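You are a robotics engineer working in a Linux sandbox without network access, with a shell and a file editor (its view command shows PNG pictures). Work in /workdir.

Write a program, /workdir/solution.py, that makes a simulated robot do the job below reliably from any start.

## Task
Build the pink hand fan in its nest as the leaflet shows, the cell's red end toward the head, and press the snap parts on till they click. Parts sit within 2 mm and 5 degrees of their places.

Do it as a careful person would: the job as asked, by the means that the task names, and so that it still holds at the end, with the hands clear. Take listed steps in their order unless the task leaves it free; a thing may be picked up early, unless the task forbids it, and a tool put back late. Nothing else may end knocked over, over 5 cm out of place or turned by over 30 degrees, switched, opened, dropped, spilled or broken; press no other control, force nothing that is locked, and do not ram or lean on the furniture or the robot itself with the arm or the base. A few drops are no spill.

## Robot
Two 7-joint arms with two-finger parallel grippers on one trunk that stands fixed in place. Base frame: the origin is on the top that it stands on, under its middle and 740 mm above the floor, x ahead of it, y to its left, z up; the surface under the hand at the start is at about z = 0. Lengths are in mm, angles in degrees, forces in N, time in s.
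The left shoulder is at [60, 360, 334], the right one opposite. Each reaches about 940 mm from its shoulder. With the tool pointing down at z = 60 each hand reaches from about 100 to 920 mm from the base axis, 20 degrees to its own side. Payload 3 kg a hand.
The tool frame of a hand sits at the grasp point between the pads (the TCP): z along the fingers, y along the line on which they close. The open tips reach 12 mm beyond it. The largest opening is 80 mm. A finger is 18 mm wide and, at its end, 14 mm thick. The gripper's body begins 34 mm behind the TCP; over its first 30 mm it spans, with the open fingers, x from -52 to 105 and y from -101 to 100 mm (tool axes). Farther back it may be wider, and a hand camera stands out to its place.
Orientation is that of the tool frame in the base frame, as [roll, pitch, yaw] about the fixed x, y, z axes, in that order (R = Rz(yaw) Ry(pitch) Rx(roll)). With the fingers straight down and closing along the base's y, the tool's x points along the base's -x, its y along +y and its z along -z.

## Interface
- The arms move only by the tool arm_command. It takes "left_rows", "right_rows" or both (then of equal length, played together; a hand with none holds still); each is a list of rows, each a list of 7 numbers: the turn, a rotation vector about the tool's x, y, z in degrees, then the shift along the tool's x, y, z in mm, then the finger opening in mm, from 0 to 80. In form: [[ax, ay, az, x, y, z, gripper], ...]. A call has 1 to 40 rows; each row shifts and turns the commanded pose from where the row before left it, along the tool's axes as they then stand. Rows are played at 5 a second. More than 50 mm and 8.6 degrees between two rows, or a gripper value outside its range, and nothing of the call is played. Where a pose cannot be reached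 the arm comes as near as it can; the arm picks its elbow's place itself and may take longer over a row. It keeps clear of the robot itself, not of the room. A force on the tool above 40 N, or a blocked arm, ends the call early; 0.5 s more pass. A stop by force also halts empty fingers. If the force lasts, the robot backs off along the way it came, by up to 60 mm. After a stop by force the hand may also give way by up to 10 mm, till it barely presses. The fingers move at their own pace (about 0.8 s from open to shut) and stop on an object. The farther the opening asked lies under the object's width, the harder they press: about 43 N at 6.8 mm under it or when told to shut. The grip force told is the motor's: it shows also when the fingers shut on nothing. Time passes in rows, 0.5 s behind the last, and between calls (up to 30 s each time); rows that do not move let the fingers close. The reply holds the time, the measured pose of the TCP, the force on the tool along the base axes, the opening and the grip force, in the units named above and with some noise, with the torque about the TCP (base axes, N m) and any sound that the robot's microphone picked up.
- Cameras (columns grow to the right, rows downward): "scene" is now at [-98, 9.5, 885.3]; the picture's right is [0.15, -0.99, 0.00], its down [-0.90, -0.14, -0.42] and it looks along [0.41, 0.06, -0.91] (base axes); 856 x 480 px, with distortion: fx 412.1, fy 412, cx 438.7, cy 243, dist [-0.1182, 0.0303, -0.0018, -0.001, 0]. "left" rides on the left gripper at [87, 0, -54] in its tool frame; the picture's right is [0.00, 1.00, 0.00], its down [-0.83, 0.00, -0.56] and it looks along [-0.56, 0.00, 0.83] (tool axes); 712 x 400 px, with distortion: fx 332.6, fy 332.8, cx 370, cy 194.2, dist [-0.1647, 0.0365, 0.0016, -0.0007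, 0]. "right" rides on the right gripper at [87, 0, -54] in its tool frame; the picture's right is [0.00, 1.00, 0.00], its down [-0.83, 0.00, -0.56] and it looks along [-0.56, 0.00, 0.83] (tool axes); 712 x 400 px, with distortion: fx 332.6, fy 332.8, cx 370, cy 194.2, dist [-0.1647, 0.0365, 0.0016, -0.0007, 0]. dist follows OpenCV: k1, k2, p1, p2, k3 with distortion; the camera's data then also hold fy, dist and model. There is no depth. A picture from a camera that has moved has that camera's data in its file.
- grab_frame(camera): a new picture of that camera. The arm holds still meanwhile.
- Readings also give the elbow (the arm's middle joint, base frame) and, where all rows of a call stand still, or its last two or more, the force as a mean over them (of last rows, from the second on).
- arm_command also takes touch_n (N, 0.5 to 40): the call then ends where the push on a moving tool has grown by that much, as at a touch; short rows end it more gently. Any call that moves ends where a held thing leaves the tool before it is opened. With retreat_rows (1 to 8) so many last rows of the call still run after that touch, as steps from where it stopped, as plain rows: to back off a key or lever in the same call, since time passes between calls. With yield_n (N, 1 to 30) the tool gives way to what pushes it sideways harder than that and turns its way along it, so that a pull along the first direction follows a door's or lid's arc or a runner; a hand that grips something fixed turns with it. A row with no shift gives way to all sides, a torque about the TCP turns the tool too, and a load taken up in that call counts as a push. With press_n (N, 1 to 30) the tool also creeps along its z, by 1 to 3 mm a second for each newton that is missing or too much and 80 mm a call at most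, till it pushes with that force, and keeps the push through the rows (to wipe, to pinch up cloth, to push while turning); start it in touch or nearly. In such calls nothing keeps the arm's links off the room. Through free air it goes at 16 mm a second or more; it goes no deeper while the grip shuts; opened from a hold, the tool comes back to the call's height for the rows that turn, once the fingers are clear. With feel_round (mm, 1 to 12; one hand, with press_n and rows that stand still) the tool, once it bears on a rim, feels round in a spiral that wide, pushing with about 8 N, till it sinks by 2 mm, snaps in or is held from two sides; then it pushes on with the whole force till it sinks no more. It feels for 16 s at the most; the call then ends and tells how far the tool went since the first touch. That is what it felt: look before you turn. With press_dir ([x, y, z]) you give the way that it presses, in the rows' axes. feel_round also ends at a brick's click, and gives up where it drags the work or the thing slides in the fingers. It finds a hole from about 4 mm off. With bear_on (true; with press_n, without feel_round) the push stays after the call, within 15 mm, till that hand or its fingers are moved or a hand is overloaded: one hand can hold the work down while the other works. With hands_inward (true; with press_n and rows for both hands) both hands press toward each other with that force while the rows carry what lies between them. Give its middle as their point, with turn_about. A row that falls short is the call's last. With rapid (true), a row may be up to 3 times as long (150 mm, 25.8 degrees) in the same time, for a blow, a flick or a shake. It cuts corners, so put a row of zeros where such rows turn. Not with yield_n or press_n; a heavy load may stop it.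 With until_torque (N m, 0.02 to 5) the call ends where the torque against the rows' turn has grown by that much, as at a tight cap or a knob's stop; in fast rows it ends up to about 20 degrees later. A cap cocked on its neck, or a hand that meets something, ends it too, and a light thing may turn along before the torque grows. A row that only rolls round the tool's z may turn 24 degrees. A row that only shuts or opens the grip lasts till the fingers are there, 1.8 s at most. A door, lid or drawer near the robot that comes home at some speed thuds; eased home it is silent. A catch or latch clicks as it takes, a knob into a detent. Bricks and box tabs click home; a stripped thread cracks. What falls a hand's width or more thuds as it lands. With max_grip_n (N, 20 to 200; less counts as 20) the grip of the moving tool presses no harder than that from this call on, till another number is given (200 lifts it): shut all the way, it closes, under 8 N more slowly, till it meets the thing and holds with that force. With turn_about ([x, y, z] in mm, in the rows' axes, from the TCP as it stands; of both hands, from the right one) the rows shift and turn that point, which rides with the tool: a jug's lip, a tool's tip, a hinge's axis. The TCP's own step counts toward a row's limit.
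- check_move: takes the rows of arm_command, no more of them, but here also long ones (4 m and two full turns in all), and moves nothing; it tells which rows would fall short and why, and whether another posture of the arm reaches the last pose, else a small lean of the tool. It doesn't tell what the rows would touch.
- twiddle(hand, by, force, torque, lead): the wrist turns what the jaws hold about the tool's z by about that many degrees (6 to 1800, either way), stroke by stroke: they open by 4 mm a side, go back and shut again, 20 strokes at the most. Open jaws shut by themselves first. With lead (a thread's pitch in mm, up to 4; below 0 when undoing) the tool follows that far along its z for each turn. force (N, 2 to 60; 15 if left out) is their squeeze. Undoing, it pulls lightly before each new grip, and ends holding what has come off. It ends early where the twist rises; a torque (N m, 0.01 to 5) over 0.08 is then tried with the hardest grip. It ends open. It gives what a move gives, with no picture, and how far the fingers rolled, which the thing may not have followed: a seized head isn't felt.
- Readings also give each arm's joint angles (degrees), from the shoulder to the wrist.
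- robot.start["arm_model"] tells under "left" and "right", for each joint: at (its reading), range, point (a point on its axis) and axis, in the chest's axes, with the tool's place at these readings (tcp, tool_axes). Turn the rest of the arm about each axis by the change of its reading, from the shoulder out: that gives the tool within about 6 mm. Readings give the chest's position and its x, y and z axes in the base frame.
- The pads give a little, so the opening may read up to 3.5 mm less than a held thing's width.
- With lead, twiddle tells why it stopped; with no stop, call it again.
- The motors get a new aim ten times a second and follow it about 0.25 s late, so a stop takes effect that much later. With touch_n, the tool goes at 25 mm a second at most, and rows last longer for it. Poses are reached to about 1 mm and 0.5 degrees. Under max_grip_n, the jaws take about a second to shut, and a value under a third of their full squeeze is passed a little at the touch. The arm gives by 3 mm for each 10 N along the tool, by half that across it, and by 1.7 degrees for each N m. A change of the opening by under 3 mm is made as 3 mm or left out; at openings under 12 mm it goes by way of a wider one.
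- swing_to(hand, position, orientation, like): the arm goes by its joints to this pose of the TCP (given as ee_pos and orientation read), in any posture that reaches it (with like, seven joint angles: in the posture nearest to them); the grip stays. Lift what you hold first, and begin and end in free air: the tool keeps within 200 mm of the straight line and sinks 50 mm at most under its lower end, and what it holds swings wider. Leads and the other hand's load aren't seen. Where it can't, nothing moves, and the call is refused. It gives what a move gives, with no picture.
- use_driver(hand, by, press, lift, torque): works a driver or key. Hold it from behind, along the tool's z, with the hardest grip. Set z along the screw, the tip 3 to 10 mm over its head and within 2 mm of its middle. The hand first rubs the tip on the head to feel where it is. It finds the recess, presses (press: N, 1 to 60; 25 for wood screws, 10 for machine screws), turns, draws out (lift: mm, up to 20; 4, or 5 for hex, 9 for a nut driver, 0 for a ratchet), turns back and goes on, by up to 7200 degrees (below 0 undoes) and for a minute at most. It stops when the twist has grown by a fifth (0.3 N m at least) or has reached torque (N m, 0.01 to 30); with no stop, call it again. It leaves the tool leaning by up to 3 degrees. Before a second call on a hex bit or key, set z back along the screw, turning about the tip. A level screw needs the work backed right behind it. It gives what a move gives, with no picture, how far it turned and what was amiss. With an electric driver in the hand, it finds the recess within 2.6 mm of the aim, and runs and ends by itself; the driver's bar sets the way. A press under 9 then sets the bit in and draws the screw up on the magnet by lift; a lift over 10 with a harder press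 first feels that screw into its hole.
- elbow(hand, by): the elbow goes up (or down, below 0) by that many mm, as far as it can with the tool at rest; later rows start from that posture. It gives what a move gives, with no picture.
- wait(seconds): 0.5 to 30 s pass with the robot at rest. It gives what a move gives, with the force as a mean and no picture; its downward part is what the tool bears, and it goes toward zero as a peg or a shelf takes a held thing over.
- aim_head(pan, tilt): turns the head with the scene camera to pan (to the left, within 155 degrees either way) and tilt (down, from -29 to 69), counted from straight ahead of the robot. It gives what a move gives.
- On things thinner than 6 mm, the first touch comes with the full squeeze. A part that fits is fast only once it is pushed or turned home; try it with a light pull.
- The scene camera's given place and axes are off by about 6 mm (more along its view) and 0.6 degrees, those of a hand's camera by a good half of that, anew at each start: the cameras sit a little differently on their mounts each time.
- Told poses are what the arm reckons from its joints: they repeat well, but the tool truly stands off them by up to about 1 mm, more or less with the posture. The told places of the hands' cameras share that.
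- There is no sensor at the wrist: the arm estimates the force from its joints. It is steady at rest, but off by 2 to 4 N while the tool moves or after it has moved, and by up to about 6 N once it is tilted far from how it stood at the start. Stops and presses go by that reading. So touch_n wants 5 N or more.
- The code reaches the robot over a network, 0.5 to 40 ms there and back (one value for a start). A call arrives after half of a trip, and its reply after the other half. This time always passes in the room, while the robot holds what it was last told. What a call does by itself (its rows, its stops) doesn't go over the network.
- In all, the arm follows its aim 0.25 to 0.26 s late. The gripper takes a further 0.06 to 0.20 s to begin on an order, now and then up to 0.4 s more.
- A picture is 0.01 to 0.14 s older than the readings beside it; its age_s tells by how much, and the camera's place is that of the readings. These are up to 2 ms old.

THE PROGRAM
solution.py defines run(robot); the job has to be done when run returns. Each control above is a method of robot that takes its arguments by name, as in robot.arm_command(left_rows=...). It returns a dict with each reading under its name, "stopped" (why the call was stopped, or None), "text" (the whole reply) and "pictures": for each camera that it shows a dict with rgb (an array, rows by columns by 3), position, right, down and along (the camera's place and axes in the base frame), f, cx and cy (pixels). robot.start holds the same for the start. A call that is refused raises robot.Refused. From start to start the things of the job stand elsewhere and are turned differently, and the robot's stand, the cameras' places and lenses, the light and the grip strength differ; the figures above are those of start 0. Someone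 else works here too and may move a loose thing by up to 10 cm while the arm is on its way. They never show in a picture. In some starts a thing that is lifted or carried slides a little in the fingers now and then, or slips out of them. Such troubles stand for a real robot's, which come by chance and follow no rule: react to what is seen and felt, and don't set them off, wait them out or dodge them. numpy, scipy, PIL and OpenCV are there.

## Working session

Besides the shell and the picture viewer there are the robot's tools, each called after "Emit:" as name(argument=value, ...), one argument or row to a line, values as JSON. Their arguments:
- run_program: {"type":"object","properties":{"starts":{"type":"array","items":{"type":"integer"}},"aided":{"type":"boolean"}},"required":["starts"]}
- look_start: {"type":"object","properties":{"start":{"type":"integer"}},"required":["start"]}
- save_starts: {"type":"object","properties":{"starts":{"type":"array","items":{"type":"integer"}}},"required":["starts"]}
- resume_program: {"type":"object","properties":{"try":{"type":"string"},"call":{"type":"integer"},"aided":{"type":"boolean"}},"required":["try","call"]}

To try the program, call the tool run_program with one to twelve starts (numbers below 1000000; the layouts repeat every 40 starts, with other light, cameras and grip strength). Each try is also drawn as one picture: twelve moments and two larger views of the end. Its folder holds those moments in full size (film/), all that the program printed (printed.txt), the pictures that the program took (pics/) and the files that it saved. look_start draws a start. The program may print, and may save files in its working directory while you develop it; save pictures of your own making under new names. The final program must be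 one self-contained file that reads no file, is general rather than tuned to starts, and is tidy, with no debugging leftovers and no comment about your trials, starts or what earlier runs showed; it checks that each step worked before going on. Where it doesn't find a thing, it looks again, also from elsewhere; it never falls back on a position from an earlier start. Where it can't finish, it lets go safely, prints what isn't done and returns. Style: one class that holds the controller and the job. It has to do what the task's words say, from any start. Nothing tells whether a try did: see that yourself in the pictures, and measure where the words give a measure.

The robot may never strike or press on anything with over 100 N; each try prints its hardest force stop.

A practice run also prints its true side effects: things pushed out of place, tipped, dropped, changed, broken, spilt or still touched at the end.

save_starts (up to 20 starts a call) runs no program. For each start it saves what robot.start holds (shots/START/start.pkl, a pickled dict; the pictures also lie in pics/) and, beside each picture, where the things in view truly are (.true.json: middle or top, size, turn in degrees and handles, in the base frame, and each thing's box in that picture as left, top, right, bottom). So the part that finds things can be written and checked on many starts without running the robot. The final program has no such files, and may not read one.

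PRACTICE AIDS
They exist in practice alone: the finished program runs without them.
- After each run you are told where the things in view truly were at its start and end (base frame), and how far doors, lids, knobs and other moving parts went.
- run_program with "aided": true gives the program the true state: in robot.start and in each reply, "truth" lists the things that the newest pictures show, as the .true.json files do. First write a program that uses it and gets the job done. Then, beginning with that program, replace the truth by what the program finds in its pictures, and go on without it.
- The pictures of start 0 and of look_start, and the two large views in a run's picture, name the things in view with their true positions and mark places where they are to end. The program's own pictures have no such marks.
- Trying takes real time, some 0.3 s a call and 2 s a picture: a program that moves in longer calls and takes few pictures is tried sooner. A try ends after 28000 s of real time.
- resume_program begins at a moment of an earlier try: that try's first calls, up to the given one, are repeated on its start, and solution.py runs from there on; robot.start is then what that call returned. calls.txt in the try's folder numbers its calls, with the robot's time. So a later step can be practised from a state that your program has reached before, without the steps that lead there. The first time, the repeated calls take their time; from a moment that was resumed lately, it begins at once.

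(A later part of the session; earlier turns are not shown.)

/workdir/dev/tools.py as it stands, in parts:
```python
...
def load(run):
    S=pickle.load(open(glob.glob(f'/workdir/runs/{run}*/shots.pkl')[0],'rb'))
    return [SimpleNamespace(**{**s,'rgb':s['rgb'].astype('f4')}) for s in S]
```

```bash
cd /workdir; cat dev/src/60_class.py dev/src/70_calib.py
```

```text
# ---------------------------------------------------------------- the controller and the job

class FanBuilder:
    """Drives the two arms and builds the fan."""

    def __init__(self, robot):
        self.robot = robot
        self.state = dict(robot.start)
        self.opening = {side: 80.0 for side in SIDES}
        self.mount = {camera: np.eye(4) for camera in ("scene", *SIDES)}
        self.gains = {camera: np.ones(3) for camera in self.mount}
        self.nest = None            # pose of the nest
        self.nest_for = {}          # pose of the nest as each arm with a calibrated camera reckons it
        self.fan = shift(z=PLATE)   # pose of the back shell in the nest
        self.room = ROBOT_BODY      # bodies that stay where they are
        self.leaflet = None
        self.flat = np.zeros(MAP_SHAPE, bool)
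        self.clutter = None         # distance from each map cell to anything that is not known to be flat
        self.places = {}            # pose of each part that lies loose
        self.misled = []            # names and places that did not stand a closer look
        self.built = []             # names of the parts that sit in the fan
        self.barred = []            # sides and tool poses of grips that did not work
        self.clicked = False
        self.held = None            # side, name and pose in the tool of the part in a hand

    # ------------------------------------------------------------ readings and short moves

    def call(self, control, **arguments):
        reply = getattr(self.robot, control)(**arguments)
        self.state.update(reply)
        self.clicked |= any(word in str(reply.get("heard")) for word in ("snap", "click"))
        return reply

    def tool(self, side):
        rotation = Rotation.from_euler("xyz", self.state[side + "_orientation"], degrees=True)
        return pose_of(self.state[side + "_ee_pos"], rotation.as_matrix())

    def joints(self, side):
        return np.array(self.state[side + "_joint angles"], float)

    def force(self, side):
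        return np.array(self.state[side + "_force"], float)

    def rows_to(self, side, goal, step):
        """Rows that lead straight from the measured pose to a goal, step mm at a time."""
        way = inv(self.tool(side)) @ goal
        rotation = turn_vector(way)
        count = int(np.clip(np.ceil(max(norm(way[:3, 3]) / step, norm(rotation) / 6)), 1, 38))
        return [[*(rotation / count).tolist(), *(way[:3, 3] @ nudge(np.r_[0, 0, 0, rotation * i / count])[:3, :3]
                                                 / count).tolist(), self.opening[side]] for i in range(count)]

    def glide(self, side, goal, step=20.0, **options):
        return self.call("arm_command", **{side + "_rows": self.rows_to(side, goal, step)}, **options)

    def can_glide(self, side, goal):
        return "fall short" not in self.robot.check_move(**{side + "_rows": self.rows_to(side, goal, 20.0)})["text"]

    def set_fingers(self, side, opening):
        self.opening[side] = float(opening)
        return self.call("arm_command", **{side + "_rows": [[0, 0, 0, 0, 0, 0, self.opening[side]]]})

    # ------------------------------------------------------------ long moves

    def tool_balls(self, side):
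        """The hand, its fingers and what it holds, as balls in the tool frame."""
        if not self.held or self.held.side != side:
            return np.r_[HAND_BALLS, finger_balls(self.opening[side])]
        corners = np.concatenate([body.corners[::3] for body in posed(self.held.pose, MODELS[self.held.name])])
        fingers = finger_balls(self.state[side + "_grip_width"])
        return np.r_[HAND_BALLS, fingers, np.c_[corners, np.ones(len(corners))]]

    def obstacles(self, without=None):
        return self.room + self.known_bodies(without)

    def known_bodies(self, without=None):
        """The nest, the fan as far as it is built, and the loose things."""
        bodies = posed(self.nest, self.station()) if self.nest is not None else []
        return bodies + [body for name, pose in self.places.items() if name != without
                         for body in posed(pose, MODELS[name])]

    def station(self):
        """The nest and what is built in it, in the nest's frame."""
        return NEST + [body for name in self.built for body in posed(self.fan @ PARTS[name].seat, MODELS[name])]

    def gaps(self, centres, radii, bodies):
        """The gap from each ball to the bodies and to what stands, unknown, on the table."""
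        gap = clearance(centres, radii, bodies)
        if self.clutter is not None:
            row, column = map_cells(centres)
            gap = np.minimum(gap, np.hypot(self.clutter[row, column], np.maximum(centres[..., 2] - CLUTTER, 0)) - radii)
        return gap

    def posture_for(self, side, poses, bodies, in_tool):
        """The easiest clear posture for the first pose from which rows reach the others, and its cost."""
        found = postures(side, poses[0], 3)
        cost = strain(found) + 0.15 * np.abs(found - self.joints(side)).sum(1)
        for pose in poses[1:]:
            others = postures(side, pose, 3)
            if not len(found) or not len(others):
                return None, np.inf
            apart = cdist(found, others)
            cost += np.where(apart.min(1) < 35, 0.5 * strain(others[apart.argmin(1)]), np.inf)
        order = np.argsort(cost)[:40]
        clear = self.gaps(*arm_balls(side, found[order], in_tool), bodies).min(1, initial=40) > 8
        order = order[clear & np.isfinite(cost[order])]
        return (found[order[0]], cost[order[0]]) if len(order) else (None, np.inf)

    def swing_is_clear(self, side, start, goal, bodies, in_tool):
        """Whether the joints can go evenly from one posture to another without the arm meeting anything."""
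        share = np.linspace(0, 1, 5 + int(np.abs(goal - start).max() / 2.5))[:, None]
        path = start + share * (goal - start)
        tcp, axes = link_frames(side, path)[7]
        if norm(tcp - tcp[0] - share * (tcp[-1] - tcp[0]), axis=1).max() > 170:
            return False
        if tcp[:, 2].min() < min(tcp[0, 2], tcp[-1, 2]) - 35 or (self.held and axes[:, 2, 2].max() > -0.65):
            return False
        centres, radii = arm_balls(side, path, in_tool)
        gap = np.minimum(self.gaps(centres, radii, bodies), centres[..., 2] - radii).min(1)
        near_ends = np.minimum(gap[0] + 0.1 * norm(tcp - tcp[0], axis=1), gap[-1] + 0.1 * norm(tcp - tcp[-1], axis=1))
        return (gap > np.minimum(18, near_ends - 3)).all()

    def route(self, side, goal, refused):
        """The quickest row of clear swings to a posture, or None."""
        start, bodies, in_tool = self.joints(side), self.obstacles(), self.tool_balls(side)
        stations = way_stations(side, start, goal)
        stations = stations[self.gaps(*arm_balls(side, stations, in_tool), bodies).min(1) > 18]
        nodes = np.r_[[start, goal], stations]
        cost = 40 + cdist(nodes, nodes)
        if self.held:
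            cost += 0.5 * link_frames(side, nodes)[7][0][:, 2]
        for first, second in refused:
            cost[np.ix_(norm(nodes - first, axis=1) < 8, norm(nodes - second, axis=1) < 8)] = np.inf
        checked = set()
        for _ in range(800):
            before = dijkstra(cost, indices=0, return_predecessors=True)[1]
            if before[1] < 0:
                break
            path = [1]
            while path[0]:
                path.insert(0, before[path[0]])
            for leg in zip(path, path[1:]):
                if leg not in checked and not self.swing_is_clear(side, *nodes[list(leg)], bodies, in_tool):
                    cost[leg] = np.inf
                    break
                checked.add(leg)
            else:
                return nodes[path[1:]]
        return None

    def travel(self, side, goal):
        """Takes an arm to a posture and tells whether it got there."""
        refused = []
        for _ in range(6):
            path = self.route(side, goal, refused)
            if path is None:
                return False
            for station in path:
                pose = tool_at(side, station)
                angles = Rotation.from_matrix(pose[:3, :3]).as_euler("xyz", degrees=True)
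                try:
                    reply = self.call("swing_to", hand=side, position=pose[:3, 3].tolist(),
                                      orientation=angles.tolist(), like=station.tolist())
                except self.robot.Refused:
                    refused.append((self.joints(side), station))
                    break
                if reply["stopped"]:
                    return False
            else:
                return True
        return False

    def park(self, side):
        """Folds an arm up, out of the other's way and out of the scene camera's view."""
        return np.abs(self.joints(side) - PARKED).max() < 12 or self.travel(side, PARKED)

    def take_turn(self, side):
        """Parks the other arm."""
        if not self.park(SIDES[1 - SIDES.index(side)]):
            raise RuntimeError("an arm finds no way to its parking place")
        return True

    # ------------------------------------------------------------ pictures

    def snap(self, camera):
        """Takes a picture and returns it as a view."""
        if camera in SIDES:
            self.call("wait", seconds=0.5)
        return self.view_of(camera, self.call("grab_frame", camera=camera)["pictures"][camera])

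    def view_of(self, camera, picture):
        """A picture in even colours, with its camera's pose and lens and with the bodies that cover part of it."""
        axes = Rotation.from_matrix(np.transpose([picture["right"], picture["down"], picture["along"]])).as_matrix()
        rgb = (picture["rgb"] * self.gains[camera]).astype(np.float32)
        mat = rgb[::4, ::4][is_mat(rgb[::4, ::4])]
        if len(mat) > 500:
            rgb *= np.float32(PALETTE["mat"][0][1] / np.median(mat[:, 1]))
        view = SimpleNamespace(camera=camera, pose=pose_of(picture["position"], axes) @ self.mount[camera], rgb=rgb,
                               focal=np.array([picture["f"], picture["fy"]]), dist=picture["dist"],
                               centre=np.array([picture["cx"], picture["cy"]]), covers=[])
        if camera in SIDES:
            view.covers = posed(inv(view.pose) @ self.tool(camera), finger_bodies(self.state[camera + "_grip_width"]))
        return view

class FanBuilder(FanBuilder):  #JOIN
    def view_from(self, side, point, distance, yaws):
        """Aims a hand's camera at a point from the easiest of some directions and returns its view, or None."""
        bodies, in_tool, options = self.obstacles(), self.tool_balls(side), []
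        for yaw in yaws:
            posture, cost = self.posture_for(side, [shift(*point, yaw) @ DOWN @ shift(*-(EYE + distance * GAZE))],
                                             bodies, in_tool)
            options.append((posture, cost - 30 * (yaw == yaws[0])))
        for posture, _ in sorted(options, key=lambda option: option[1])[:3]:
            if posture is not None and self.take_turn(side) and self.travel(side, posture):
                return self.snap(side)
        return None

    def find_nest(self, view, near, radius):
        """The pose of the nest in a view, or None. Its plate sets the camera's white balance."""
        fits = [fit_pose([view], self.station(), pose @ flip, [5, 5, 5, 0.1, 0.1, 3], (8, 5, 3, 2.5))
                for _, pose in spot(view, "nest", near, radius, 2)
                for flip in (np.eye(4), shift(-120, yaw=180))]
        fit = max(fits, key=lambda fit: fit.count)
        if fit.share < 0.4 or fit.count < 100:
            return None
        spots = np.array([[(x, y, PLATE) for x in range(-170, 50, 6) for y in (-60, -52, -44, -36, 36, 60)]])
        colours, seen = top_view(view, placed(fit.pose, spots))
        plate = np.median(colours[seen], 0)
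        self.gains[view.camera] = self.gains[view.camera] * plate[1] / plate
        return fit.pose

    def find_room(self, view):
        """Places the leaflet, and a wall at the mat's far edge and at its left one."""
        yaws = yaw_of(self.nest) + np.arange(-9, 10, 3)
        self.leaflet = match(view, LOOKS["leaflet"], placed(self.nest, (140, 0, 0)), 100, yaws)[0][1]
        colours, seen = top_view(view, map_points(0))
        mat = cv2.erode((is_mat(colours) & seen).astype(np.uint8), np.ones((9, 9))) > 0
        far, left = placed(inv(self.nest), map_points(0)[mat]).max(0)[:2]
        walls = [prism(oblong(far, 2000, -2000, 2000), 0, 1500), prism(oblong(-2000, 2000, left, 2000), 0, 1500)]
        self.room = ROBOT_BODY + posed(self.nest, walls) + posed(self.leaflet, [solid(tent(5))])

    def get_bearings(self):
        """Finds the nest and the room with the scene camera, which looks round if it must."""
        view, (pan, tilt) = self.view_of("scene", self.robot.start["pictures"]["scene"]), (0, 60)
        for aside in (0, 25, -25, 50, -50, None):
            pose = self.find_nest(view, (380, 150, 0), 420)
            if pose is not None:
                self.nest = shift(*pose[:2, 3], 0, yaw_of(pose))
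                self.find_room(view)
                return self.carve(view)
            if aside is not None:
                for side in SIDES:
                    self.glide(side, shift(-30, 0, 50) @ self.tool(side))
                self.call("aim_head", pan=pan + aside, tilt=tilt)
                view = self.snap("scene")
        raise RuntimeError("the nest was not found")

    def calibrate(self, side):
        """Finds how a hand's camera sits on its mount from views of the nest from several sides."""
        nest, views = self.nest, []
        for x, distance, yaws in ((-55, 250, (0, 30, -30)), (10, 165, (-90, -60, -30)), (-130, 165, (-90, -60, -120)),
                                  (-130, 165, (90, 60, 120)), (10, 165, (90, 60, 30)), (-90, 180, (180, 150, -150))):
            view = self.view_from(side, placed(nest, (x, 0, PLATE)), distance, yaws)
            if view and not views:
                seen = self.find_nest(view, nest[:3, 3], 50)
                nest = nest if seen is None else shift(*seen[:2, 3], 0, yaw_of(nest))
            views += [view] if view else []
        if len(views) < 3:
            return
        cameras = [inv(view.pose) @ nest for view in views]

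        def poses_for(numbers):
            return [inv(nudge(numbers[:6])) @ camera @ nudge(numbers[6:12]) @ shift(*offset)
                    for camera, offset in zip(cameras, numbers[12:].reshape(-1, 3))]

        spread = np.r_[5, 5, 5, 0.5, 0.5, 0.5, 8, 8, 0.02, 0.01, 0.01, 2, np.full(3 * len(views), 0.06)]
        numbers, share, _ = fit_edges(views, NEST, poses_for, spread, (24, 16, 10, 6, 4, 3, 2.5, 2.5))
        if share > 0.5:
            self.mount[side] = self.mount[side] @ nudge(numbers[:6])
            self.nest = self.nest_for[side] = nest @ nudge(numbers[6:12])

    # ------------------------------------------------------------ finding the parts

    def carve(self, view):
        """Adds what a view shows of bare mat and known things to the map of where nothing unknown stands."""
        points = map_points(0)
        colours, seen = top_view(view, points)
        if view.camera in SIDES:
            seen &= norm(points - view.pose[:3, 3], axis=-1) < 3 * view.pose[2, 3]
        self.flat |= seen & (is_mat(colours) | silhouette(view, self.known_bodies(), 12))
        unknown = cv2.morphologyEx((~self.flat).astype(np.uint8), cv2.MORPH_OPEN, np.ones((5, 5)))
        self.clutter = CELL * cv2.distanceTransform(1 - unknown, cv2.DIST_L2, 5)

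    def note_parts(self, view, names, near, radius):
        """Enters the things that a view shows by their colours."""
        view = SimpleNamespace(**vars(view))
        leaflet = posed(inv(view.pose) @ self.leaflet, [solid(tent(8))])
        view.covers = view.covers + leaflet * bool((leaflet[0].corners[:, 2] > 0.5 * norm(leaflet[0].corners, axis=1)).all())
        for name in names:
            taken = [] if name in PARTS and PARTS[name].rides else self.known_bodies()
            for score, pose in spot(view, name, near, radius):
                if score < (PARTS[name].least if name in PARTS else 0.6):
                    break
                middle = placed(pose, np.concatenate([body.corners for body in MODELS[name]]).mean(0) * (1, 1, 0))
                wrong = any(other == name and norm(place - pose[:3, 3]) < 25 for other, place in self.misled)
                inside = clearance(middle[None] + (0, 0, 2), 0.0, taken + self.room)[0] < 0
                if not wrong and not inside:
                    self.places[name] = pose
                    break

    def survey(self):
        """Looks over the table with both arms parked, and starts a new list and map of what lies on it."""
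        for side in SIDES:
            self.park(side)
        view = self.snap("scene")
        seen = self.find_nest(view, self.nest[:3, 3], 50)
        if seen is not None and self.nest_for:
            self.mount["scene"] = self.mount["scene"] @ inv(view.pose) @ self.nest @ inv(seen) @ view.pose
        view = self.view_of("scene", self.state["pictures"]["scene"])
        self.find_room(view)
        self.places, self.flat = {}, np.zeros(MAP_SHAPE, bool)
        wanted = ["back shell", "front guard", "rotor", "badge", "handle shell", "cell rest", "clamp ring", "motor",
                  "push button", "cell", "switch board"]
        self.note_parts(view, [name for name in wanted if name not in self.built], placed(self.nest, (-110, 0, 0)), 520)
        self.carve(view)

    def search(self, name):
        """Looks for a part that is not on the list: with the scene camera, then from above with the hands."""
        self.survey()
        spots = [placed(self.nest, (x, y, 0)) for x in (-330, -130, 60) for y in (-400, -150, 150, 400)]
        while name not in self.places and spots:
            hidden = map_points(0)[~self.flat][::20]
            point = spots.pop(int(np.argmax([(norm(hidden - point, axis=1) < 130).sum() for point in spots])))
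            for side in sorted(self.nest_for, key=lambda side: abs(norm((point - SHOULDER[side])[:2]) - 450)):
                view = self.view_from(side, point, 300, range(0, 360, 45))
                if view:
                    missing = [other for other in PARTS if other not in self.places and other not in self.built]
                    self.note_parts(view, missing, point, 260)
                    self.carve(view)
                    break
        return name in self.places

    def fit_part(self, view, name, guess):
        """Fits a part's edges from a rough pose: flat on the mat or, where that suits them better, raised or leaning."""
        model, yaw = MODELS[name], 6 if name in TURNS else 0.01
        flips = (0, 180) if name == "handle shell" else (0,)
        flat = max((fit_pose([view], model, shift(*guess[:2, 3], 0, yaw_of(guess) + flip), [5, 5, 0.02, 0.01, 0.01, yaw])
                    for flip in flips), key=lambda fit: fit.count)
        if name not in PARTS or (flat.share > 0.7 and not PARTS[name].rides):
            return flat
        toward = (view.pose[:3, 3] - guess[:3, 3]) / view.pose[2, 3]
        leans = [np.eye(4), turn(1, 18), turn(1, -18)] + [turn(0, 18), turn(0, -18)] * (name != "cell")
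        spread = [5, 5, 5, 0.01 if name == "cell" else 10, 10, yaw]
        free = max((fit_pose([view], model, shift(*toward * rise) @ start @ lean, spread, (12, 8, 5, 3, 2.5, 2.5))
                    for start in (flat.pose, guess) for rise in (0, 10) for lean in leans), key=lambda fit: fit.count)
        askew = free.pose[2, 3] > 3 or tilt_of(free.pose) > 6
        return free if askew and free.count > 1.1 * flat.count else flat

    def examine(self, view, name):
        """Measures a part, and the things round it, in a hand's view. A part that isn't there leaves the list."""
        believed = self.places.pop(name)
        for other, pose in self.places.items():
            if tilt_of(pose) < 1 and in_sight(view, placed(inv(view.pose), pose[:3, 3]), 20):
                fit = fit_pose([view], MODELS[other], pose, [4, 4, 0.02, 0.01, 0.01, 3 if other in TURNS else 0.01])
                if fit.share > 0.6 and fit.count > 25:
                    self.places[other] = fit.pose
        for score, guess in spot(view, name, believed[:3, 3] * (1, 1, 0), 130, 2):
            fit = self.fit_part(view, name, guess) if score > 0.6 * PARTS[name].least else None
            if fit and fit.share > 0.5 and fit.count > 20:
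                self.places[name] = fit.pose
                break
        else:
            self.misled.append((name, believed[:3, 3]))
        self.carve(view)
        return name in self.places
```

```bash
cd /workdir; cat dev/src/80_job.py dev/hooks.py dev/build.py dev/lib.py dev/tools.py
```

```text
class FanBuilder(FanBuilder):  #JOIN
    # ------------------------------------------------------------ taking and setting down

    def seat_plan(self, side, name, in_hand):
        """The easiest way for an arm to hold a part over its seat: cost, posture and the part's yaw there."""
        bodies, in_tool, options = self.obstacles(name), np.r_[HAND_BALLS, finger_balls(PARTS[name].width)], []
        for yaw in PARTS[name].turns:
            goal = self.nest @ self.fan @ PARTS[name].seat @ shift(yaw=yaw) @ inv(in_hand)
            posture, cost = self.posture_for(side, [shift(z=HOVER) @ goal, goal], bodies, in_tool)
            options.append((cost + 0.3 * abs(wrapped(yaw_of(goal @ DOWN) - yaw_of(self.nest))), posture, yaw))
        return min(options, key=lambda option: option[0])

    def grips(self, name, plain):
        """Poses of the tool on a part, each with how odd it is. Only plain ones serve to fit the part."""
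        pose, part = self.places[name], PARTS[name]
        yaws = range(0, 360, 15) if part.round else (0, 90, 180, 270) if name == "switch board" and not plain else (0, 180)
        leans = [(0, 0)] if plain else [(pitch, roll) for pitch in (0, 12, -12, 24, -24, 36) for roll in (0, 10, -10)]
        upright = shift(*pose[:3, 3], yaw_of(pose))
        for x in part.grips[:1] if plain else part.grips:
            for yaw in yaws[::1 if plain or not part.round else 2]:
                for pitch, roll in leans:
                    rise = max(0, 9 * np.sin(np.radians(abs(pitch))) - part.tips + 1.5)
                    point = placed(pose, (x, 0, part.tips + rise))
                    axes = (pose if plain else upright) @ shift(yaw=yaw) @ DOWN @ turn(1, pitch) @ turn(0, roll)
                    tool = pose_of(point, axes[:3, :3]) @ shift(z=-TIP)
                    yield tool, 3 * tilt_of(inv(pose) @ tool @ DOWN) + 2 * abs(roll) + abs(x - part.grips[0])

    def choose_grip(self, name, for_seat):
        """The best clear and reachable way to take a part, or None."""
        pose, part, others = self.places[name], PARTS[name], self.obstacles(name)
        upright = tilt_of(pose) < 3 and pose[2, 3] < 2
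        for plain in (True, False):
            clear = []
            for tool, odd in self.grips(name, plain):
                for slack in (16, 9):
                    hand = np.r_[HAND_BALLS, finger_balls(part.width + slack)]
                    path = np.array([placed(shift(z=rise) @ tool, hand[:, :3]) for rise in (0, 20)])
                    gap = self.gaps(path, hand[:, 3], others)
                    gap = np.minimum(gap, path[..., 2] - hand[:, 3] + 10 * (hand[:, 2] > -20))
                    gap = (gap - 3 * (hand[:, 2] < -20)).min()
                    if gap > 1:
                        clear.append((odd + 10 * max(0, 8 - gap) + 2 * (16 - slack), tool, slack, hand))
            options = []
            for cost, tool, slack, hand in sorted(clear, key=lambda option: option[0]):
                if options and cost > min(option.cost for option in options):
                    break
                for side in self.nest_for:
                    if any(side == other and norm(tool - bad) < 6 and tilt_of(inv(bad) @ tool) < 5
                           and abs(yaw_of(inv(bad) @ tool)) < 10 for other, bad in self.barred):
                        continue
                    posture, effort = self.posture_for(side, [shift(z=HOVER) @ tool, tool], self.obstacles(), hand)
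                    if posture is None:
                        continue
                    part_pose = pose
                    if part.round and name not in TURNS:
                        part_pose = pose @ shift(yaw=yaw_of(inv(pose) @ tool @ DOWN))
                    onward = self.seat_plan(side, name, inv(tool) @ part_pose)[0] if for_seat and plain and upright else 400
                    options.append(SimpleNamespace(
                        side=side, tool=tool, part=part_pose, posture=posture, opening=part.width + slack,
                        direct=onward < 400, cost=cost + effort + min(onward, 400) * for_seat))
            if options:
                return min(options, key=lambda option: option.cost)
        return None

    def look_down_on(self, name):
        """A view of a part from well above, with whichever hand gets there."""
        point = self.places[name][:3, 3]
        for distance in (200, 280):
            for side in sorted(self.nest_for, key=lambda side: abs(norm((point - SHOULDER[side])[:2]) - 450)):
                view = self.view_from(side, point, distance, range(0, 360, 45))
                if view:
                    return view
        return None

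    def hover_over(self, name, for_seat):
        """Finds a part, measures it from close by and returns the grip over which a hand then stands, or None."""
        measured, blocked = False, 0
        for _ in range(12):
            if name not in self.places and not self.search(name):
                return None
            grip = self.choose_grip(name, for_seat)
            if grip is None:
                blocked += 1
                view = self.look_down_on(name) if blocked < 4 else None
                if view is None:
                    return None
            else:
                way = inv(self.tool(grip.side)) @ shift(z=HOVER) @ grip.tool
                close = (norm(way[:3, 3]) < 15 and norm(turn_vector(way)) < 20
                         and np.abs(self.joints(grip.side) - grip.posture).max() < 30)
                self.set_fingers(grip.side, grip.opening)
                if measured and close and self.can_glide(grip.side, grip.tool):
                    return grip
                if (measured and close) or not (self.take_turn(grip.side) and self.travel(grip.side, grip.posture)):
                    self.barred.append((grip.side, grip.tool))
                    continue
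                view = self.snap(grip.side)
            measured = self.examine(view, name)
        return None

    def holds(self):
        """Whether the fingers still stand at the held part's width. If not, the part counts as lost."""
        if self.held and abs(self.state[self.held.side + "_grip_width"] - PARTS[self.held.name].width + 1) > 4:
            self.held = None
        return self.held is not None

    def take(self, name, grip):
        """Goes down on a part, grips and lifts it, and tells whether it is in the hand."""
        side = grip.side
        self.glide(side, shift(z=35) @ grip.tool)
        for rise, step in ((6, 5), (0, 2)):
            if self.glide(side, shift(z=rise) @ grip.tool, step, touch_n=8)["stopped"]:
                break
        if norm(self.tool(side)[:3, 3] - grip.tool[:3, 3]) < 3:
            self.set_fingers(side, 0)
            self.held = SimpleNamespace(side=side, name=name, pose=inv(self.tool(side)) @ grip.part)
            self.held.pose[1, 3] -= placed(self.held.pose, placed(inv(grip.part) @ grip.tool, (0, 0, TIP)))[1]
        if not self.holds():
            self.set_fingers(side, grip.opening)
            self.barred.append((side, grip.tool))
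            self.glide(side, shift(z=HOVER) @ grip.tool)
            return False
        del self.places[name]
        self.glide(side, shift(z=HOVER) @ grip.tool, 12)
        return self.holds()

    def fit_held(self, view):
        """Measures how the held part sits between the fingers and returns how far that is from what was thought."""
        side, name, before = self.held.side, self.held.name, self.held.pose
        tool = self.tool(side)
        cameras = [inv(view.pose) @ tool]
        spread = [1.5, 0.3, 0.5, 0.3, 2, 0.5 if name in TURNS else 0.01]
        grip = shift(z=TIP - 3)
        six, share, count = fit_edges([view], MODELS[name], lambda six: [cameras[0] @ grip @ nudge(six) @ inv(grip) @ before],
                                      spread, (10, 6, 4, 2.5))
        return SimpleNamespace(pose=grip @ nudge(six) @ inv(grip) @ before, six=six, share=share, count=count)

    def lower(self, side, goal, overshoot):
        """Lowers the hand toward a pose and a little beyond until it touches; returns how far above the pose it is."""
        for rise in (26, 20):
            self.glide(side, shift(z=rise) @ goal)
        for rise, step in ((12, 3), (-overshoot, 1.5)):
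            if self.glide(side, shift(z=rise) @ goal, step, touch_n=7)["stopped"]:
                break
        return self.tool(side)[2, 3] - goal[2, 3]

    def let_go(self, side, slack=9):
        """Opens the fingers a little and draws the hand up."""
        self.set_fingers(side, self.state[side + "_grip_width"] + slack)
        self.held = None
        self.glide(side, shift(z=HOVER) @ self.tool(side), 12)

    def put_aside(self):
        """Stands the held part on a free spot of the mat from which it is easily taken again."""
        side, name, bodies = self.held.side, self.held.name, self.obstacles()
        spots = placed(self.nest, [(x, y, 0) for x in range(-300, 100, 25) for y in range(-400, 401, 25)])
        reach = np.array([norm((spots - SHOULDER[arm])[:, :2], axis=1) for arm in self.nest_for])
        serves = [norm((placed(self.nest, (-60, 0, 0)) - SHOULDER[arm])[:2]) < 720 for arm in self.nest_for]
        awkward = np.maximum(np.abs(reach[serves] - 480) - 140, 0).min(0, initial=500)
        cost = 0.2 * norm(spots - self.tool(side)[:3, 3], axis=1) + 2 * awkward
        grip = shift(PARTS[name].grips[0])
        outline = np.concatenate([body.corners[::2] for body in posed(inv(grip), MODELS[name])])
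        around = np.r_[np.c_[outline, np.full(len(outline), 14)], HAND_BALLS @ DOWN + (0, 0, PARTS[name].tips + TIP, 8),
                       finger_balls(PARTS[name].width + 16) @ DOWN + (0, 0, PARTS[name].tips + TIP, 14)]
        roomy = self.gaps(spots + (0, 0, 5), 35.0, bodies) > 0
        options = []
        for i in np.flatnonzero(roomy)[np.argsort(cost[roomy])]:
            if len(options) > 12 and cost[i] > min(option[0] for option in options):
                break
            for yaw in yaw_of(self.nest) + np.arange(0, 360, 45):
                pose = shift(*spots[i], yaw)
                if self.gaps(placed(pose, around[:, :3]), around[:, 3], bodies).min() > 0:
                    goal = pose @ inv(grip) @ inv(self.held.pose)
                    posture, effort = self.posture_for(side, [shift(z=HOVER) @ goal, goal], bodies, self.tool_balls(side))
                    if posture is not None:
                        options.append((cost[i] + effort, posture, goal))
        for _, posture, goal in sorted(options, key=lambda option: option[0])[:8]:
            if self.travel(side, posture) and self.holds() and self.can_glide(side, goal):
                self.lower(side, goal, 8)
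                if self.holds():
                    pose = self.tool(side) @ self.held.pose
                    self.places[name] = shift(*pose[:2, 3], 0, yaw_of(pose))
                    self.let_go(side, 14)
            if not self.holds():
                return
        raise RuntimeError(f"there is no room to set the {name} down")

    # ------------------------------------------------------------ fitting the parts

    def fit_station(self, view):
        """The pose of the nest as a hand's view shows it."""
        hidden = [solid(body.corners) for body in self.station()[len(NEST):]]
        fit = fit_pose([view], NEST + hidden, self.nest_for[view.camera], [1, 1, 0.3, 0.02, 0.02, 0.2], (6, 4, 2.5))
        return fit.pose if fit.share > 0.6 and fit.count > 40 else self.nest_for[view.camera]

    def press(self, side, limit, lowest, rest):
        """Pushes down, harder by steps, until it clicks, the push reaches a limit or the tool sinks to a height."""
        for _ in range(16):
            self.call("arm_command", **{side + "_rows": [[0, 0, 0, 0, 0, 1.2, self.opening[side]]]})
            if self.clicked or self.force(side)[2] - rest > limit or self.tool(side)[2, 3] < lowest:
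                break
        slack = max(0.0, self.force(side)[2] - rest) / 3.2
        self.call("arm_command", **{side + "_rows": [[0, 0, 0, 0, 0, -slack, self.opening[side]]]})

    def insert(self):
        """Brings the held part to its seat and lets go of it there. Returns False where it still holds it."""
        side, name, part = self.held.side, self.held.name, PARTS[self.held.name]
        _, posture, yaw = self.seat_plan(side, name, self.held.pose)
        if posture is None or not self.travel(side, posture) or not self.holds():
            return False
        view = self.snap(side)
        fit = self.fit_held(view)
        view.covers = view.covers + posed(inv(view.pose) @ self.tool(side) @ self.held.pose, MODELS[name])
        goal = self.fit_station(view) @ self.fan @ part.seat @ shift(yaw=yaw) @ inv(self.held.pose)
        if not self.holds() or not self.can_glide(side, goal):
            return False
        self.clicked, rest = False, self.force(side)[2]
        height = self.lower(side, goal, 3)
        if height > 3.5 and self.holds():
            self.call("arm_command", **{side + "_rows": [[0] * 6 + [0]] * 3}, press_n=8, feel_round=4)
            height = self.tool(side)[2, 3] - goal[2, 3]
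        if height > 3.5 or not self.holds():
            self.glide(side, shift(z=HOVER) @ goal, 10)
            return False
        self.press(side, 28 if part.snaps else 8, goal[2, 3] - 1.5, rest)
        self.let_go(side)
        if part.thumb[0] and not self.clicked:
            top = shift(z=part.thumb[0] - part.tips) @ goal
            self.set_fingers(side, part.thumb[1])
            self.lower(side, top, 1)
            self.press(side, 32 if part.snaps else 20, top[2, 3] - 3, rest)
            self.glide(side, shift(z=HOVER) @ goal, 12)
            self.set_fingers(side, 50)
        self.built.append(name)
        self.snap(side)
        return True

    def clear_the_way(self):
        """Moves the parts aside that lie on the nest, or on or against other things."""
        for name in PARTS:
            on_nest = name in self.places and clearance(
                np.concatenate([body.corners for body in posed(self.places[name], MODELS[name])]) * (1, 1, 0),
                0.0, posed(self.nest, NEST[:1])).min() < -8
            for _ in range(4 * (on_nest or PARTS[name].rides)):
                grip = self.hover_over(name, False)
                if grip is None or (tilt_of(grip.part) < 3 and grip.part[2, 3] < 2):
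                    break
                if self.take(name, grip):
                    self.put_aside()
                    if name in self.places:
                        break

    def install(self, name):
        """Takes a part and fits it, over again where something goes amiss."""
        for _ in range(7):
            grip = self.hover_over(name, True)
            if grip is None:
                raise RuntimeError(f"the {name} was not found or can't be reached")
            if self.take(name, grip) and grip.direct and self.insert():
                return
            if self.holds():
                self.put_aside()
        raise RuntimeError(f"the {name} would not go into its place")

    def build(self):
        """Does the whole job, and says what is left where it can't."""
        try:
            self.get_bearings()
            for side in SIDES:
                self.calibrate(side)
            self.survey()
            self.clear_the_way()
            for name in PARTS:
                self.install(name)
            print("The fan is built.")
        except (RuntimeError, self.robot.Refused) as trouble:
            print(f"Stopped: {trouble}. Not fitted: {', '.join(name for name in PARTS if name not in self.built)}.")
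        for side in SIDES:
            self.park(side)


def run(robot):
    FanBuilder(robot).build()
import pickle,time,traceback
np.set_printoptions(suppress=True,linewidth=200,precision=2)
def six(T): return np.r_[T[:3,3],turn_vector(T)]
TN={'fan back shell':'back shell','small fan motor':'motor','motor clamp ring':'clamp ring','six-bladed rotor':'rotor','front guard':'front guard','guard badge':'badge','rechargeable cell':'cell','switch board':'switch board','handle shell':'handle shell','push button':'push button','hand fan leaflet':'leaflet','cell rest':'cell rest'}
class Dev(FanBuilder):
    def __init__(s,robot):
        super().__init__(robot); s.shots=[]; s.truth={}; s.note(robot.start); s.tag=''; s.n=0
    def note(s,r):
        for t in r.get('truth') or []: s.truth[TN.get(t['name'],t['name'])]=t
    def call(s,c,**a):
        try: r=super().call(c,**a)
        except s.robot.Refused as e:
            print('  REFUSED',c,a.get('hand'),np.round(a.get('position',0)),np.round(a.get('like',0)),str(e)[:60]); raise
        s.note(r); s.n+=1
        if c=='swing_to' and (r['stopped'] or np.abs(s.joints(a['hand'])-a['like']).max()>8): print('  swing',a['hand'],np.round(a['position']),np.round(a['like']),np.round(s.joints(a['hand'])-a['like']),r['stopped'])
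        if r.get('heard'): print('  HEARD',r['heard'],s.n)
        if r.get('stopped') and 'as much as was asked' not in r['stopped']: print('  STOP',s.n,c,r['stopped'][:200])
        if 'feel_round' in a: print('  FEEL',r['text'][:300].replace('\n','|'))
        return r
    def snap(s,cam):
        v=super().snap(cam); d=dict(vars(v)); d['rgb']=np.clip(v.rgb,0,255).astype('u1'); d['tag']=s.tag; d['mount']=s.mount[cam]
        if cam in SIDES: d['tool']=s.tool(cam); d['w']=s.state[cam+'_grip_width']
        d.update(truth=dict(s.truth),nest=s.nest,fan=s.fan,built=list(s.built),places=dict(s.places),held=s.held and dict(vars(s.held)),time=s.state['time']); s.shots.append(d); return v
    def route(s,side,goal,refused):
        t=time.process_time(); p=super().route(side,goal,refused); t=time.process_time()-t
        if p is None or len(p)>2 or t>1: print('  route',side,np.round(tool_at(side,goal)[:3,3]),None if p is None else len(p),len(refused),round(t,1))
        return p
    def calibrate(s,side):
        s.tag='nest'; super().calibrate(side); print('calib',side,six(s.mount[side]),six(s.nest_for[side])[[0,1,5]] if side in s.nest_for else None,s.gains[side],s.state['time'])
    def survey(s):
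        s.tag='scene'; super().survey(); print('survey',s.n,' '.join(f'{n.split()[-1]}({p[0,3]:.0f},{p[1,3]:.0f})' for n,p in s.places.items()))
    def search(s,n):
        print(' search',n); r=super().search(n); print(' search ->',r); return r
    def install(s,n): print('=====',n,s.n,s.state['time']); super().install(n)
    def hover_over(s,n,f):
        s.tag='hover '+n; return super().hover_over(n,f)
    def choose_grip(s,n,f):
        t=time.process_time(); g=super().choose_grip(n,f)
        print(' grip',n,None if g is None else (g.side,round(g.cost),'direct' if g.direct else 'aside',g.opening,round(yaw_of(g.tool@DOWN)),round(tilt_of(g.tool@DOWN)),np.round(g.posture).astype(int).tolist()),round(time.process_time()-t,1)); return g
    def fit_part(s,v,n,g):
        f=super().fit_part(v,n,g); print(' fit',n,six(f.pose)[:3],round(yaw_of(f.pose)),'tilt',round(tilt_of(f.pose)),round(f.share,2),f.count); return f
    def take(s,n,g):
        r=super().take(n,g); print(' take',r,s.n,s.state[g.side+'_grip_width'],s.state[g.side+'_finger_force']); return r
    def fit_held(s,v):
        f=super().fit_held(v); print(' held',f.six,round(f.share,2),f.count); return f
    def fit_station(s,v):
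        p=super().fit_station(v); print(' station',six(inv(s.nest_for[v.camera])@p)[[0,1,2,5]]); return p
    def lower(s,side,goal,o):
        h=super().lower(side,goal,o); s.goal=goal; print(' lower',round(h,1),(s.tool(side)-goal)[:2,3],s.force(side),s.n); return h
    def press(s,side,limit,lowest,rest):
        n=s.n; super().press(side,limit,lowest,rest); print(' press',s.clicked,s.n-n,(s.tool(side)-s.goal)[:3,3],s.force(side)); s.tag='placed '+s.tag.split(' ',1)[1]
    def insert(s):
        s.tag='over '+s.held.name; n=s.held.name; r=super().insert()
        t=s.truth.get(n); print(' insert',r,t and (t['centre'],t['foot_top_z'],t['yaw'],t['tilt'])); return r
    def put_aside(s):
        n=s.held.name; super().put_aside(); print(' aside',n,six(s.places[n])[[0,1,5]] if n in s.places else None)
def run(robot):
    x=Dev(robot); t=time.time()
    try: x.build()
    finally: pickle.dump(x.shots,open('shots.pkl','wb')); print('real',round(time.time()-t),'cpu',round(time.process_time())); print('.\n'*0,end='')
import glob,sys,re
src=''.join(open(f).read() for f in sorted(glob.glob('/workdir/dev/src/*.py')))
src=re.sub(r'class FanBuilder\(FanBuilder\):  #JOIN\n','',src)
for extra in sys.argv[1:]: src+='\n\n'+open('/workdir/dev/'+extra).read()
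open('/workdir/solution.py','w').write(src)
compile(src,'solution.py','exec'); print(len(src.splitlines()),'lines')
import glob,pickle,json,sys,time
for _f in sorted(glob.glob('/workdir/dev/src/*.py')): exec(compile(open(_f).read(),_f,'exec'))
exec(open('/workdir/dev/tools.py').read())
from truth import *
np.set_printoptions(suppress=True,linewidth=200,precision=2)
def show(im,gain=1.0): return np.clip(im[...,::-1]*gain,0,255).astype('u1').copy()
def overlay(view,model,pose,size=400,reach=2.5,gain=1.0,pad=12):
    pc=inv(view.pose)@pose; point,pix,nrm,w=find_edges(view,model,pc,reach); q=project(view,placed(pc,point))
    if not len(q): return np.zeros((size,size,3),'u1')
    c=(q.max(0)+q.min(0))/2; r=(q.max(0)-q.min(0)).max()/2+pad; sc=size/(2*r)
    M=np.array([[-sc,0,size/2+sc*c[0]],[0,-sc,size/2+sc*c[1]]])
    im=cv2.warpAffine(show(view.rgb,gain),M,(size,size),flags=cv2.INTER_CUBIC)
    f=lambda u:tuple(int(round(v)) for v in M@[u[0],u[1],1])
    for a,b,k in zip(q,pix,w):
        if k>0: cv2.line(im,f(a),f(b),(0,0,255),1)
        cv2.circle(im,f(a),1,(255,255,0) if k>.3 else (255,0,255),-1)
    return im
def sheet(ims,n,path='/workdir/pics/a.png'):
    ims=list(ims)+[0*ims[0]]*(-len(ims)%n); cv2.imwrite(path,np.vstack([np.hstack(ims[i:i+n]) for i in range(0,len(ims),n)]))
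def six(T): return np.r_[T[:3,3],turn_vector(T)]
def startview(s,cam='scene',gain=1.3):
    d=pickle.load(open(f'/workdir/shots/{s}/start.pkl','rb')); p=d['pictures'][cam]
    R=Rotation.from_matrix(np.array([p['right'],p['down'],p['along']]).T).as_matrix()
    v=SimpleNamespace(camera=cam,pose=pose_of(p['position'],R),rgb=p['rgb'].astype('f4')*gain,focal=np.array([p['f'],p['fy']]),centre=np.array([p['cx'],p['cy']]),dist=p['dist'],covers=[])
    if cam!='scene': v.covers=posed(inv(v.pose)@pose_of(d[cam+'_ee_pos'],Rotation.from_euler('xyz',d[cam+'_orientation'],degrees=True).as_matrix()),finger_bodies(80))
    return v
def upright(im): return np.ascontiguousarray(im[::-1,::-1])
NM={'back shell':'back','motor':'motor','clamp ring':'ring','rotor':'rotor','front guard':'guard','badge':'badge','cell':'cell','switch board':'board','handle shell':'handle','push button':'button','cell rest':'rest'}
CX={'back shell':-60,'switch board':-4}
def load(run):
    S=pickle.load(open(glob.glob(f'/workdir/runs/{run}*/shots.pkl')[0],'rb'))
    return [SimpleNamespace(**{**s,'rgb':s['rgb'].astype('f4')}) for s in S]
```

```bash
cd /workdir; cat runs/010_start38/printed.txt | cut -c1-220; ls runs/010_start38 runs/010_start38/film | head -40; cat shots/38/pics/*scene.true.json | head -c 3500
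```

```text
calib left [ 0.43  2.2  -5.59  0.11  0.45  0.2 ] [414.29  30.01  -0.04] [1.07 1.   1.01] 34.2
calib right [-1.48 -0.24 -9.63  0.06  0.14 -0.12] [413.52  29.8   -0.17] [1.03 1.   1.04] 64.8
survey 40 shell(296,150) guard(488,396) rotor(368,-354) badge(178,104) shell(284,334) rest(340,-146) ring(262,-328) motor(204,-198) button(478,-184) cell(414,-110) board(270,-144)
 grip cell ('left', 60, 'aside', 27, -25, 0, [52, 31, 1, 118, -1, 31, 29]) 0.1
 fit cell [ 411.63 -108.05   -0.01] -25 tilt 0 0.81 87
 grip cell ('left', 45, 'aside', 27, -25, 0, [54, 30, -1, 119, 1, 31, 27]) 0.1
 grip switch board ('left', 137, 'aside', 28, -13, 10, [68, 29, 1, 121, -10, 39, 63]) 0.5
 fit switch board [ 270.   -143.66   -0.  ] -10 tilt 0 0.93 63
 grip switch board ('left', 124, 'aside', 28, -10, 10, [69, 29, 0, 120, -8, 39, 65]) 0.3
===== back shell 51 89.2
 grip back shell ('left', 70, 'direct', 50.3, -168, 0, [34, 8, 0, 163, 0, 10, -135]) 0.2
 fit back shell [297.4  150.07   0.  ] -167 tilt 0 0.56 68
 grip back shell ('left', 39, 'direct', 50.3, -167, 0, [34, 8, -1, 162, 1, 10, -135]) 0.2
 take True 61 33.3 34.4
 held [-0.02 -0.03  0.5  -0.   -0.2   0.09] 1.0 28
 station [ 0.24 -0.09  0.26  0.  ]
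 lower 2.4 [0.07 0.46] [ 1.7 -0.8  2.1] 68
 press False 4 [-0.23 -0.04  2.42] [0.2 1.1 8.1]
 insert True ([355.0, 30.0, 24.0], [10.0, 37.0], -90.0, 2)
===== motor 76 123.6
 grip motor ('left', 20, 'direct', 40, -30, 0, [76, 30, -1, 121, 1, 30, 45]) 9.7
 fit motor [ 204.5  -199.62   -0.  ] 0 tilt 0 0.86 79
 grip motor ('left', 14, 'direct', 40, -30, 0, [76, 30, -1, 121, 1, 30, 45]) 5.0
 take True 86 22.7 34.9
 held [-0.95 -0.09  0.06 -0.01 -3.8  -0.  ] 0.68 15
 station [ 0.31 -0.03  0.03  0.  ]
 lower -0.6 [ 0.63 -0.63] [ 0.7 -0.2  7.6] 93
 press False 2 [-0.17 -0.33 -0.73] [-0.7 -0.1  4.6]
 insert True ([413.0, 30.0, 25.0], [13.0, 38.0], -173.0, 0)
===== clamp ring 99 164.4
 grip clamp ring ('left', 26, 'direct', 50, -45, 0, [73, 50, 1, 84, -1, 46, 29]) 9.9
 fit clamp ring [ 261.53 -327.59   -0.  ] 0 tilt 0 0.57 46
 grip clamp ring ('left', 26, 'direct', 50, -45, 0, [73, 50, 1, 84, -1, 46, 29]) 10.0
 take False 110 49.8 0.1
 grip clamp ring ('left', 30, 'direct', 50, -30, 0, [75, 50, -1, 84, 1, 46, 43]) 8.4
 fit clamp ring [ 312.59 -314.29   -0.  ] 0 tilt 0 0.7 37
 grip clamp ring ('left', 26, 'direct', 50, -30, 0, [70, 50, -1, 83, 1, 47, 39]) 4.9
 fit clamp ring [ 312.74 -314.45   -0.01] 0 tilt 0 0.49 39
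 fit clamp ring [ 312.74 -314.45   -0.01] 0 tilt 0 0.49 39
 search clamp ring
survey 121 guard(488,396) rotor(368,-354) badge(178,104) shell(282,334) rest(340,-146) button(476,-184) cell(414,-110) board(270,-144)
  swing right [202. 180. 294.] [ 79.   4.  -4. 119.   0.  57.  75.] [-12.   0.  12.  -0.  -1.   0.   1.] None
 search -> False
Stopped: the clamp ring was not found or can't be reached. Not fitted: clamp ring, rotor, front guard, badge, cell, switch board, handle shell, push button.
real 262 cpu 77
runs/010_start38:
calls.txt
film
film.png
pics
printed.txt
shots.pkl
solution.py

runs/010_start38/film:
00_0s.png
01_19s.png
02_39s.png
03_64s.png
04_78s.png
05_96s.png
06_117s.png
07_144s.png
08_175s.png
09_221s.png
10_264s.png
11_301s.png
{"time_s": 0.0, "things": [{"name": "fan back shell", "centre": [355.0, 163.0, 10.0], "size": [96.0, 216.0, 20.0], "yaw": 103.0, "tilt": 0, "foot_top_z": [0.0, 20.0], "box": [378, 201, 419, 286]}, {"name": "small fan motor", "centre": [203.0, -200.0, 13.0], "size": [24.0, 24.0, 25.0], "yaw": 156.0, "tilt": 0, "foot_top_z": [0.0, 25.0], "box": [546, 313, 558, 325]}, {"name": "switch board", "centre": [264.0, -143.0, 10.0], "size": [24.0, 32.0, 20.0], "yaw": -100.0, "tilt": 0, "foot_top_z": [0.0, 20.0], "box": [520, 283, 533, 300]}, {"name": "motor clamp ring", "centre": [260.0, -328.0, 5.0], "size": [34.0, 34.0, 10.0], "yaw": -120.0, "tilt": 0, "foot_top_z": [0.0, 10.0], "box": [599, 293, 616, 308]}, {"name": "six-bladed rotor", "centre": [368.0, -355.0, 7.0], "size": [82.0, 80.0, 14.0], "yaw": 131.0, "tilt": 0, "foot_top_z": [0.0, 14.0], "box": [599, 244, 634, 275]}, {"name": "front guard", "centre": [486.0, 397.0, 16.0], "size": [96.0, 96.0, 32.0], "yaw": 175.0, "tilt": 0, "foot_top_z": [0.0, 32.0], "box": [294, 168, 334, 204]},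 {"name": "guard badge", "centre": [177.0, 103.0, 5.0], "size": [36.0, 36.0, 10.0], "yaw": -90.0, "tilt": 0, "foot_top_z": [0.0, 10.0], "box": [403, 309, 419, 326]}, {"name": "rechargeable cell", "centre": [411.0, -108.0, 9.0], "size": [18.0, 65.0, 18.0], "yaw": 64.0, "tilt": 93, "foot_top_z": [0.0, 18.0], "box": [503, 219, 523, 244]}, {"name": "handle shell", "centre": [281.0, 334.0, 9.0], "size": [34.0, 119.0, 17.0], "yaw": 7.0, "tilt": 0, "foot_top_z": [0.0, 17.0], "box": [291, 253, 345, 271]}, {"name": "push button", "centre": [476.0, -184.0, 5.0], "size": [15.0, 15.0, 9.0], "yaw": 92.0, "tilt": 0, "foot_top_z": [0.0, 9.0], "box": [541, 209, 548, 215]}, {"name": "hand fan leaflet", "centre": [620.0, 22.0, 133.0], "size": [420.0, 193.0, 265.0], "yaw": -90.0, "tilt": 0, "foot_top_z": [0.0, 265.0], "box": [379, 60, 570, 196]}, {"name": "cell rest", "centre": [339.0, -146.0, 9.0], "size": [90.0, 100.0, 18.0], "yaw": -74.0, "tilt": 0, "foot_top_z": [0.0, 18.0], "box": [504, 239, 553, 285]}, {"name": "unfinished fan", "centre": [381.0, -463.0, 34.0], "size": [52.0, 146.0, 68.0], "yaw": -93.0, "tilt": 0, "foot_top_z": [0.0, 68.0], "box": [648, 220, 679, 288]}]}
```

View /workdir/start0/pics/000_scene.png

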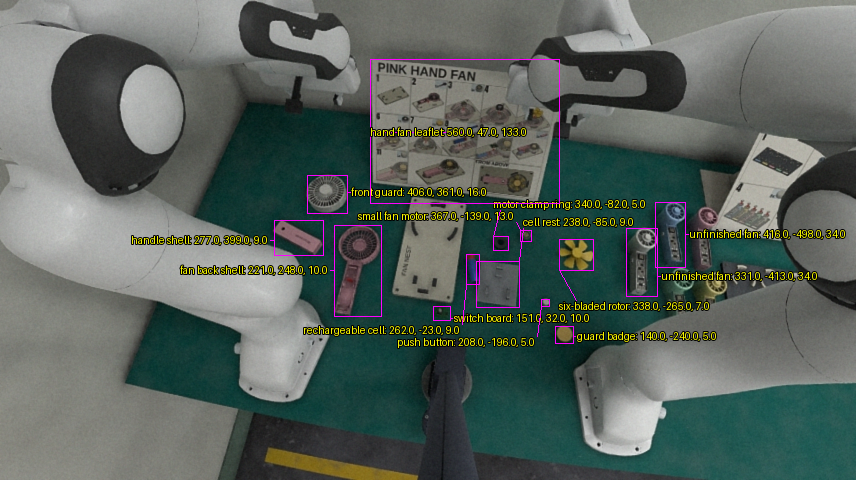

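```bash
cd /workdir/dev; cat truth.py; cat > t.py <<'E'
from lib import *
for run in ('009','010'):
    S=load(run)
    for i,v in enumerate(S): print(run,i,v.camera,v.tag,end=' | ')
    print()
E
python t.py
```

```text
import json,glob,pickle,numpy as np
SHORT={'fan back shell':'back','small fan motor':'motor','motor clamp ring':'ring','six-bladed rotor':'rotor','front guard':'guard','guard badge':'badge','rechargeable cell':'cell','switch board':'board','handle shell':'handle','push button':'button','hand fan leaflet':'leaflet','cell rest':'rest'}
def truth(s):
    T={}
    for f in glob.glob(f'/workdir/shots/{s}/pics/*.true.json'):
        for t in json.load(open(f))['things']:
            T[SHORT.get(t['name'],t['name']+str(t['centre']))]=t
    return T
009 0 scene scene | 009 1 left nest | 009 2 left nest | 009 3 left nest | 009 4 left nest | 009 5 left nest | 009 6 right nest | 009 7 right nest | 009 8 right nest | 009 9 right nest | 009 10 right nest | 009 11 scene scene | 009 12 right hover back shell | 009 13 right gripped back shell | 009 14 right held back shell | 009 15 right over back shell | 009 16 right placed back shell | 009 17 left hover motor | 009 18 left gripped motor | 009 19 left held motor | 009 20 left over motor | 009 21 left placed motor | 009 22 left hover clamp ring | 009 23 left gripped clamp ring | 009 24 left held clamp ring | 009 25 left over clamp ring | 009 26 left placed clamp ring | 009 27 left hover rotor | 009 28 left gripped rotor | 009 29 left held rotor | 009 30 left over rotor | 009 31 left placed rotor | 009 32 left hover front guard | 009 33 left gripped front guard | 009 34 left held front guard | 009 35 left over front guard | 009 36 left placed front guard | 009 37 right hover badge | 009 38 right gripped badge | 009 39 right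 held badge | 009 40 right over badge | 009 41 right placed badge | 009 42 right hover cell | 009 43 right gripped cell | 009 44 right held cell | 009 45 right over cell | 009 46 right placed cell | 009 47 right pressed cell | 
010 0 left nest | 010 1 left nest | 010 2 left nest | 010 3 left nest | 010 4 left nest | 010 5 left nest | 010 6 right nest | 010 7 right nest | 010 8 right nest | 010 9 right nest | 010 10 right nest | 010 11 right nest | 010 12 scene scene | 010 13 left hover cell | 010 14 left hover switch board | 010 15 left hover back shell | 010 16 left over back shell | 010 17 left placed back shell | 010 18 left hover motor | 010 19 left over motor | 010 20 left placed motor | 010 21 left hover clamp ring | 010 22 left hover clamp ring | 010 23 left hover clamp ring | 010 24 scene scene | 010 25 left scene | 010 26 right scene | 010 27 left scene | 010 28 right scene | 010 29 right scene | 010 30 right scene | 010 31 left scene | 010 32 left scene | 010 33 right scene | 010 34 left scene | 
```

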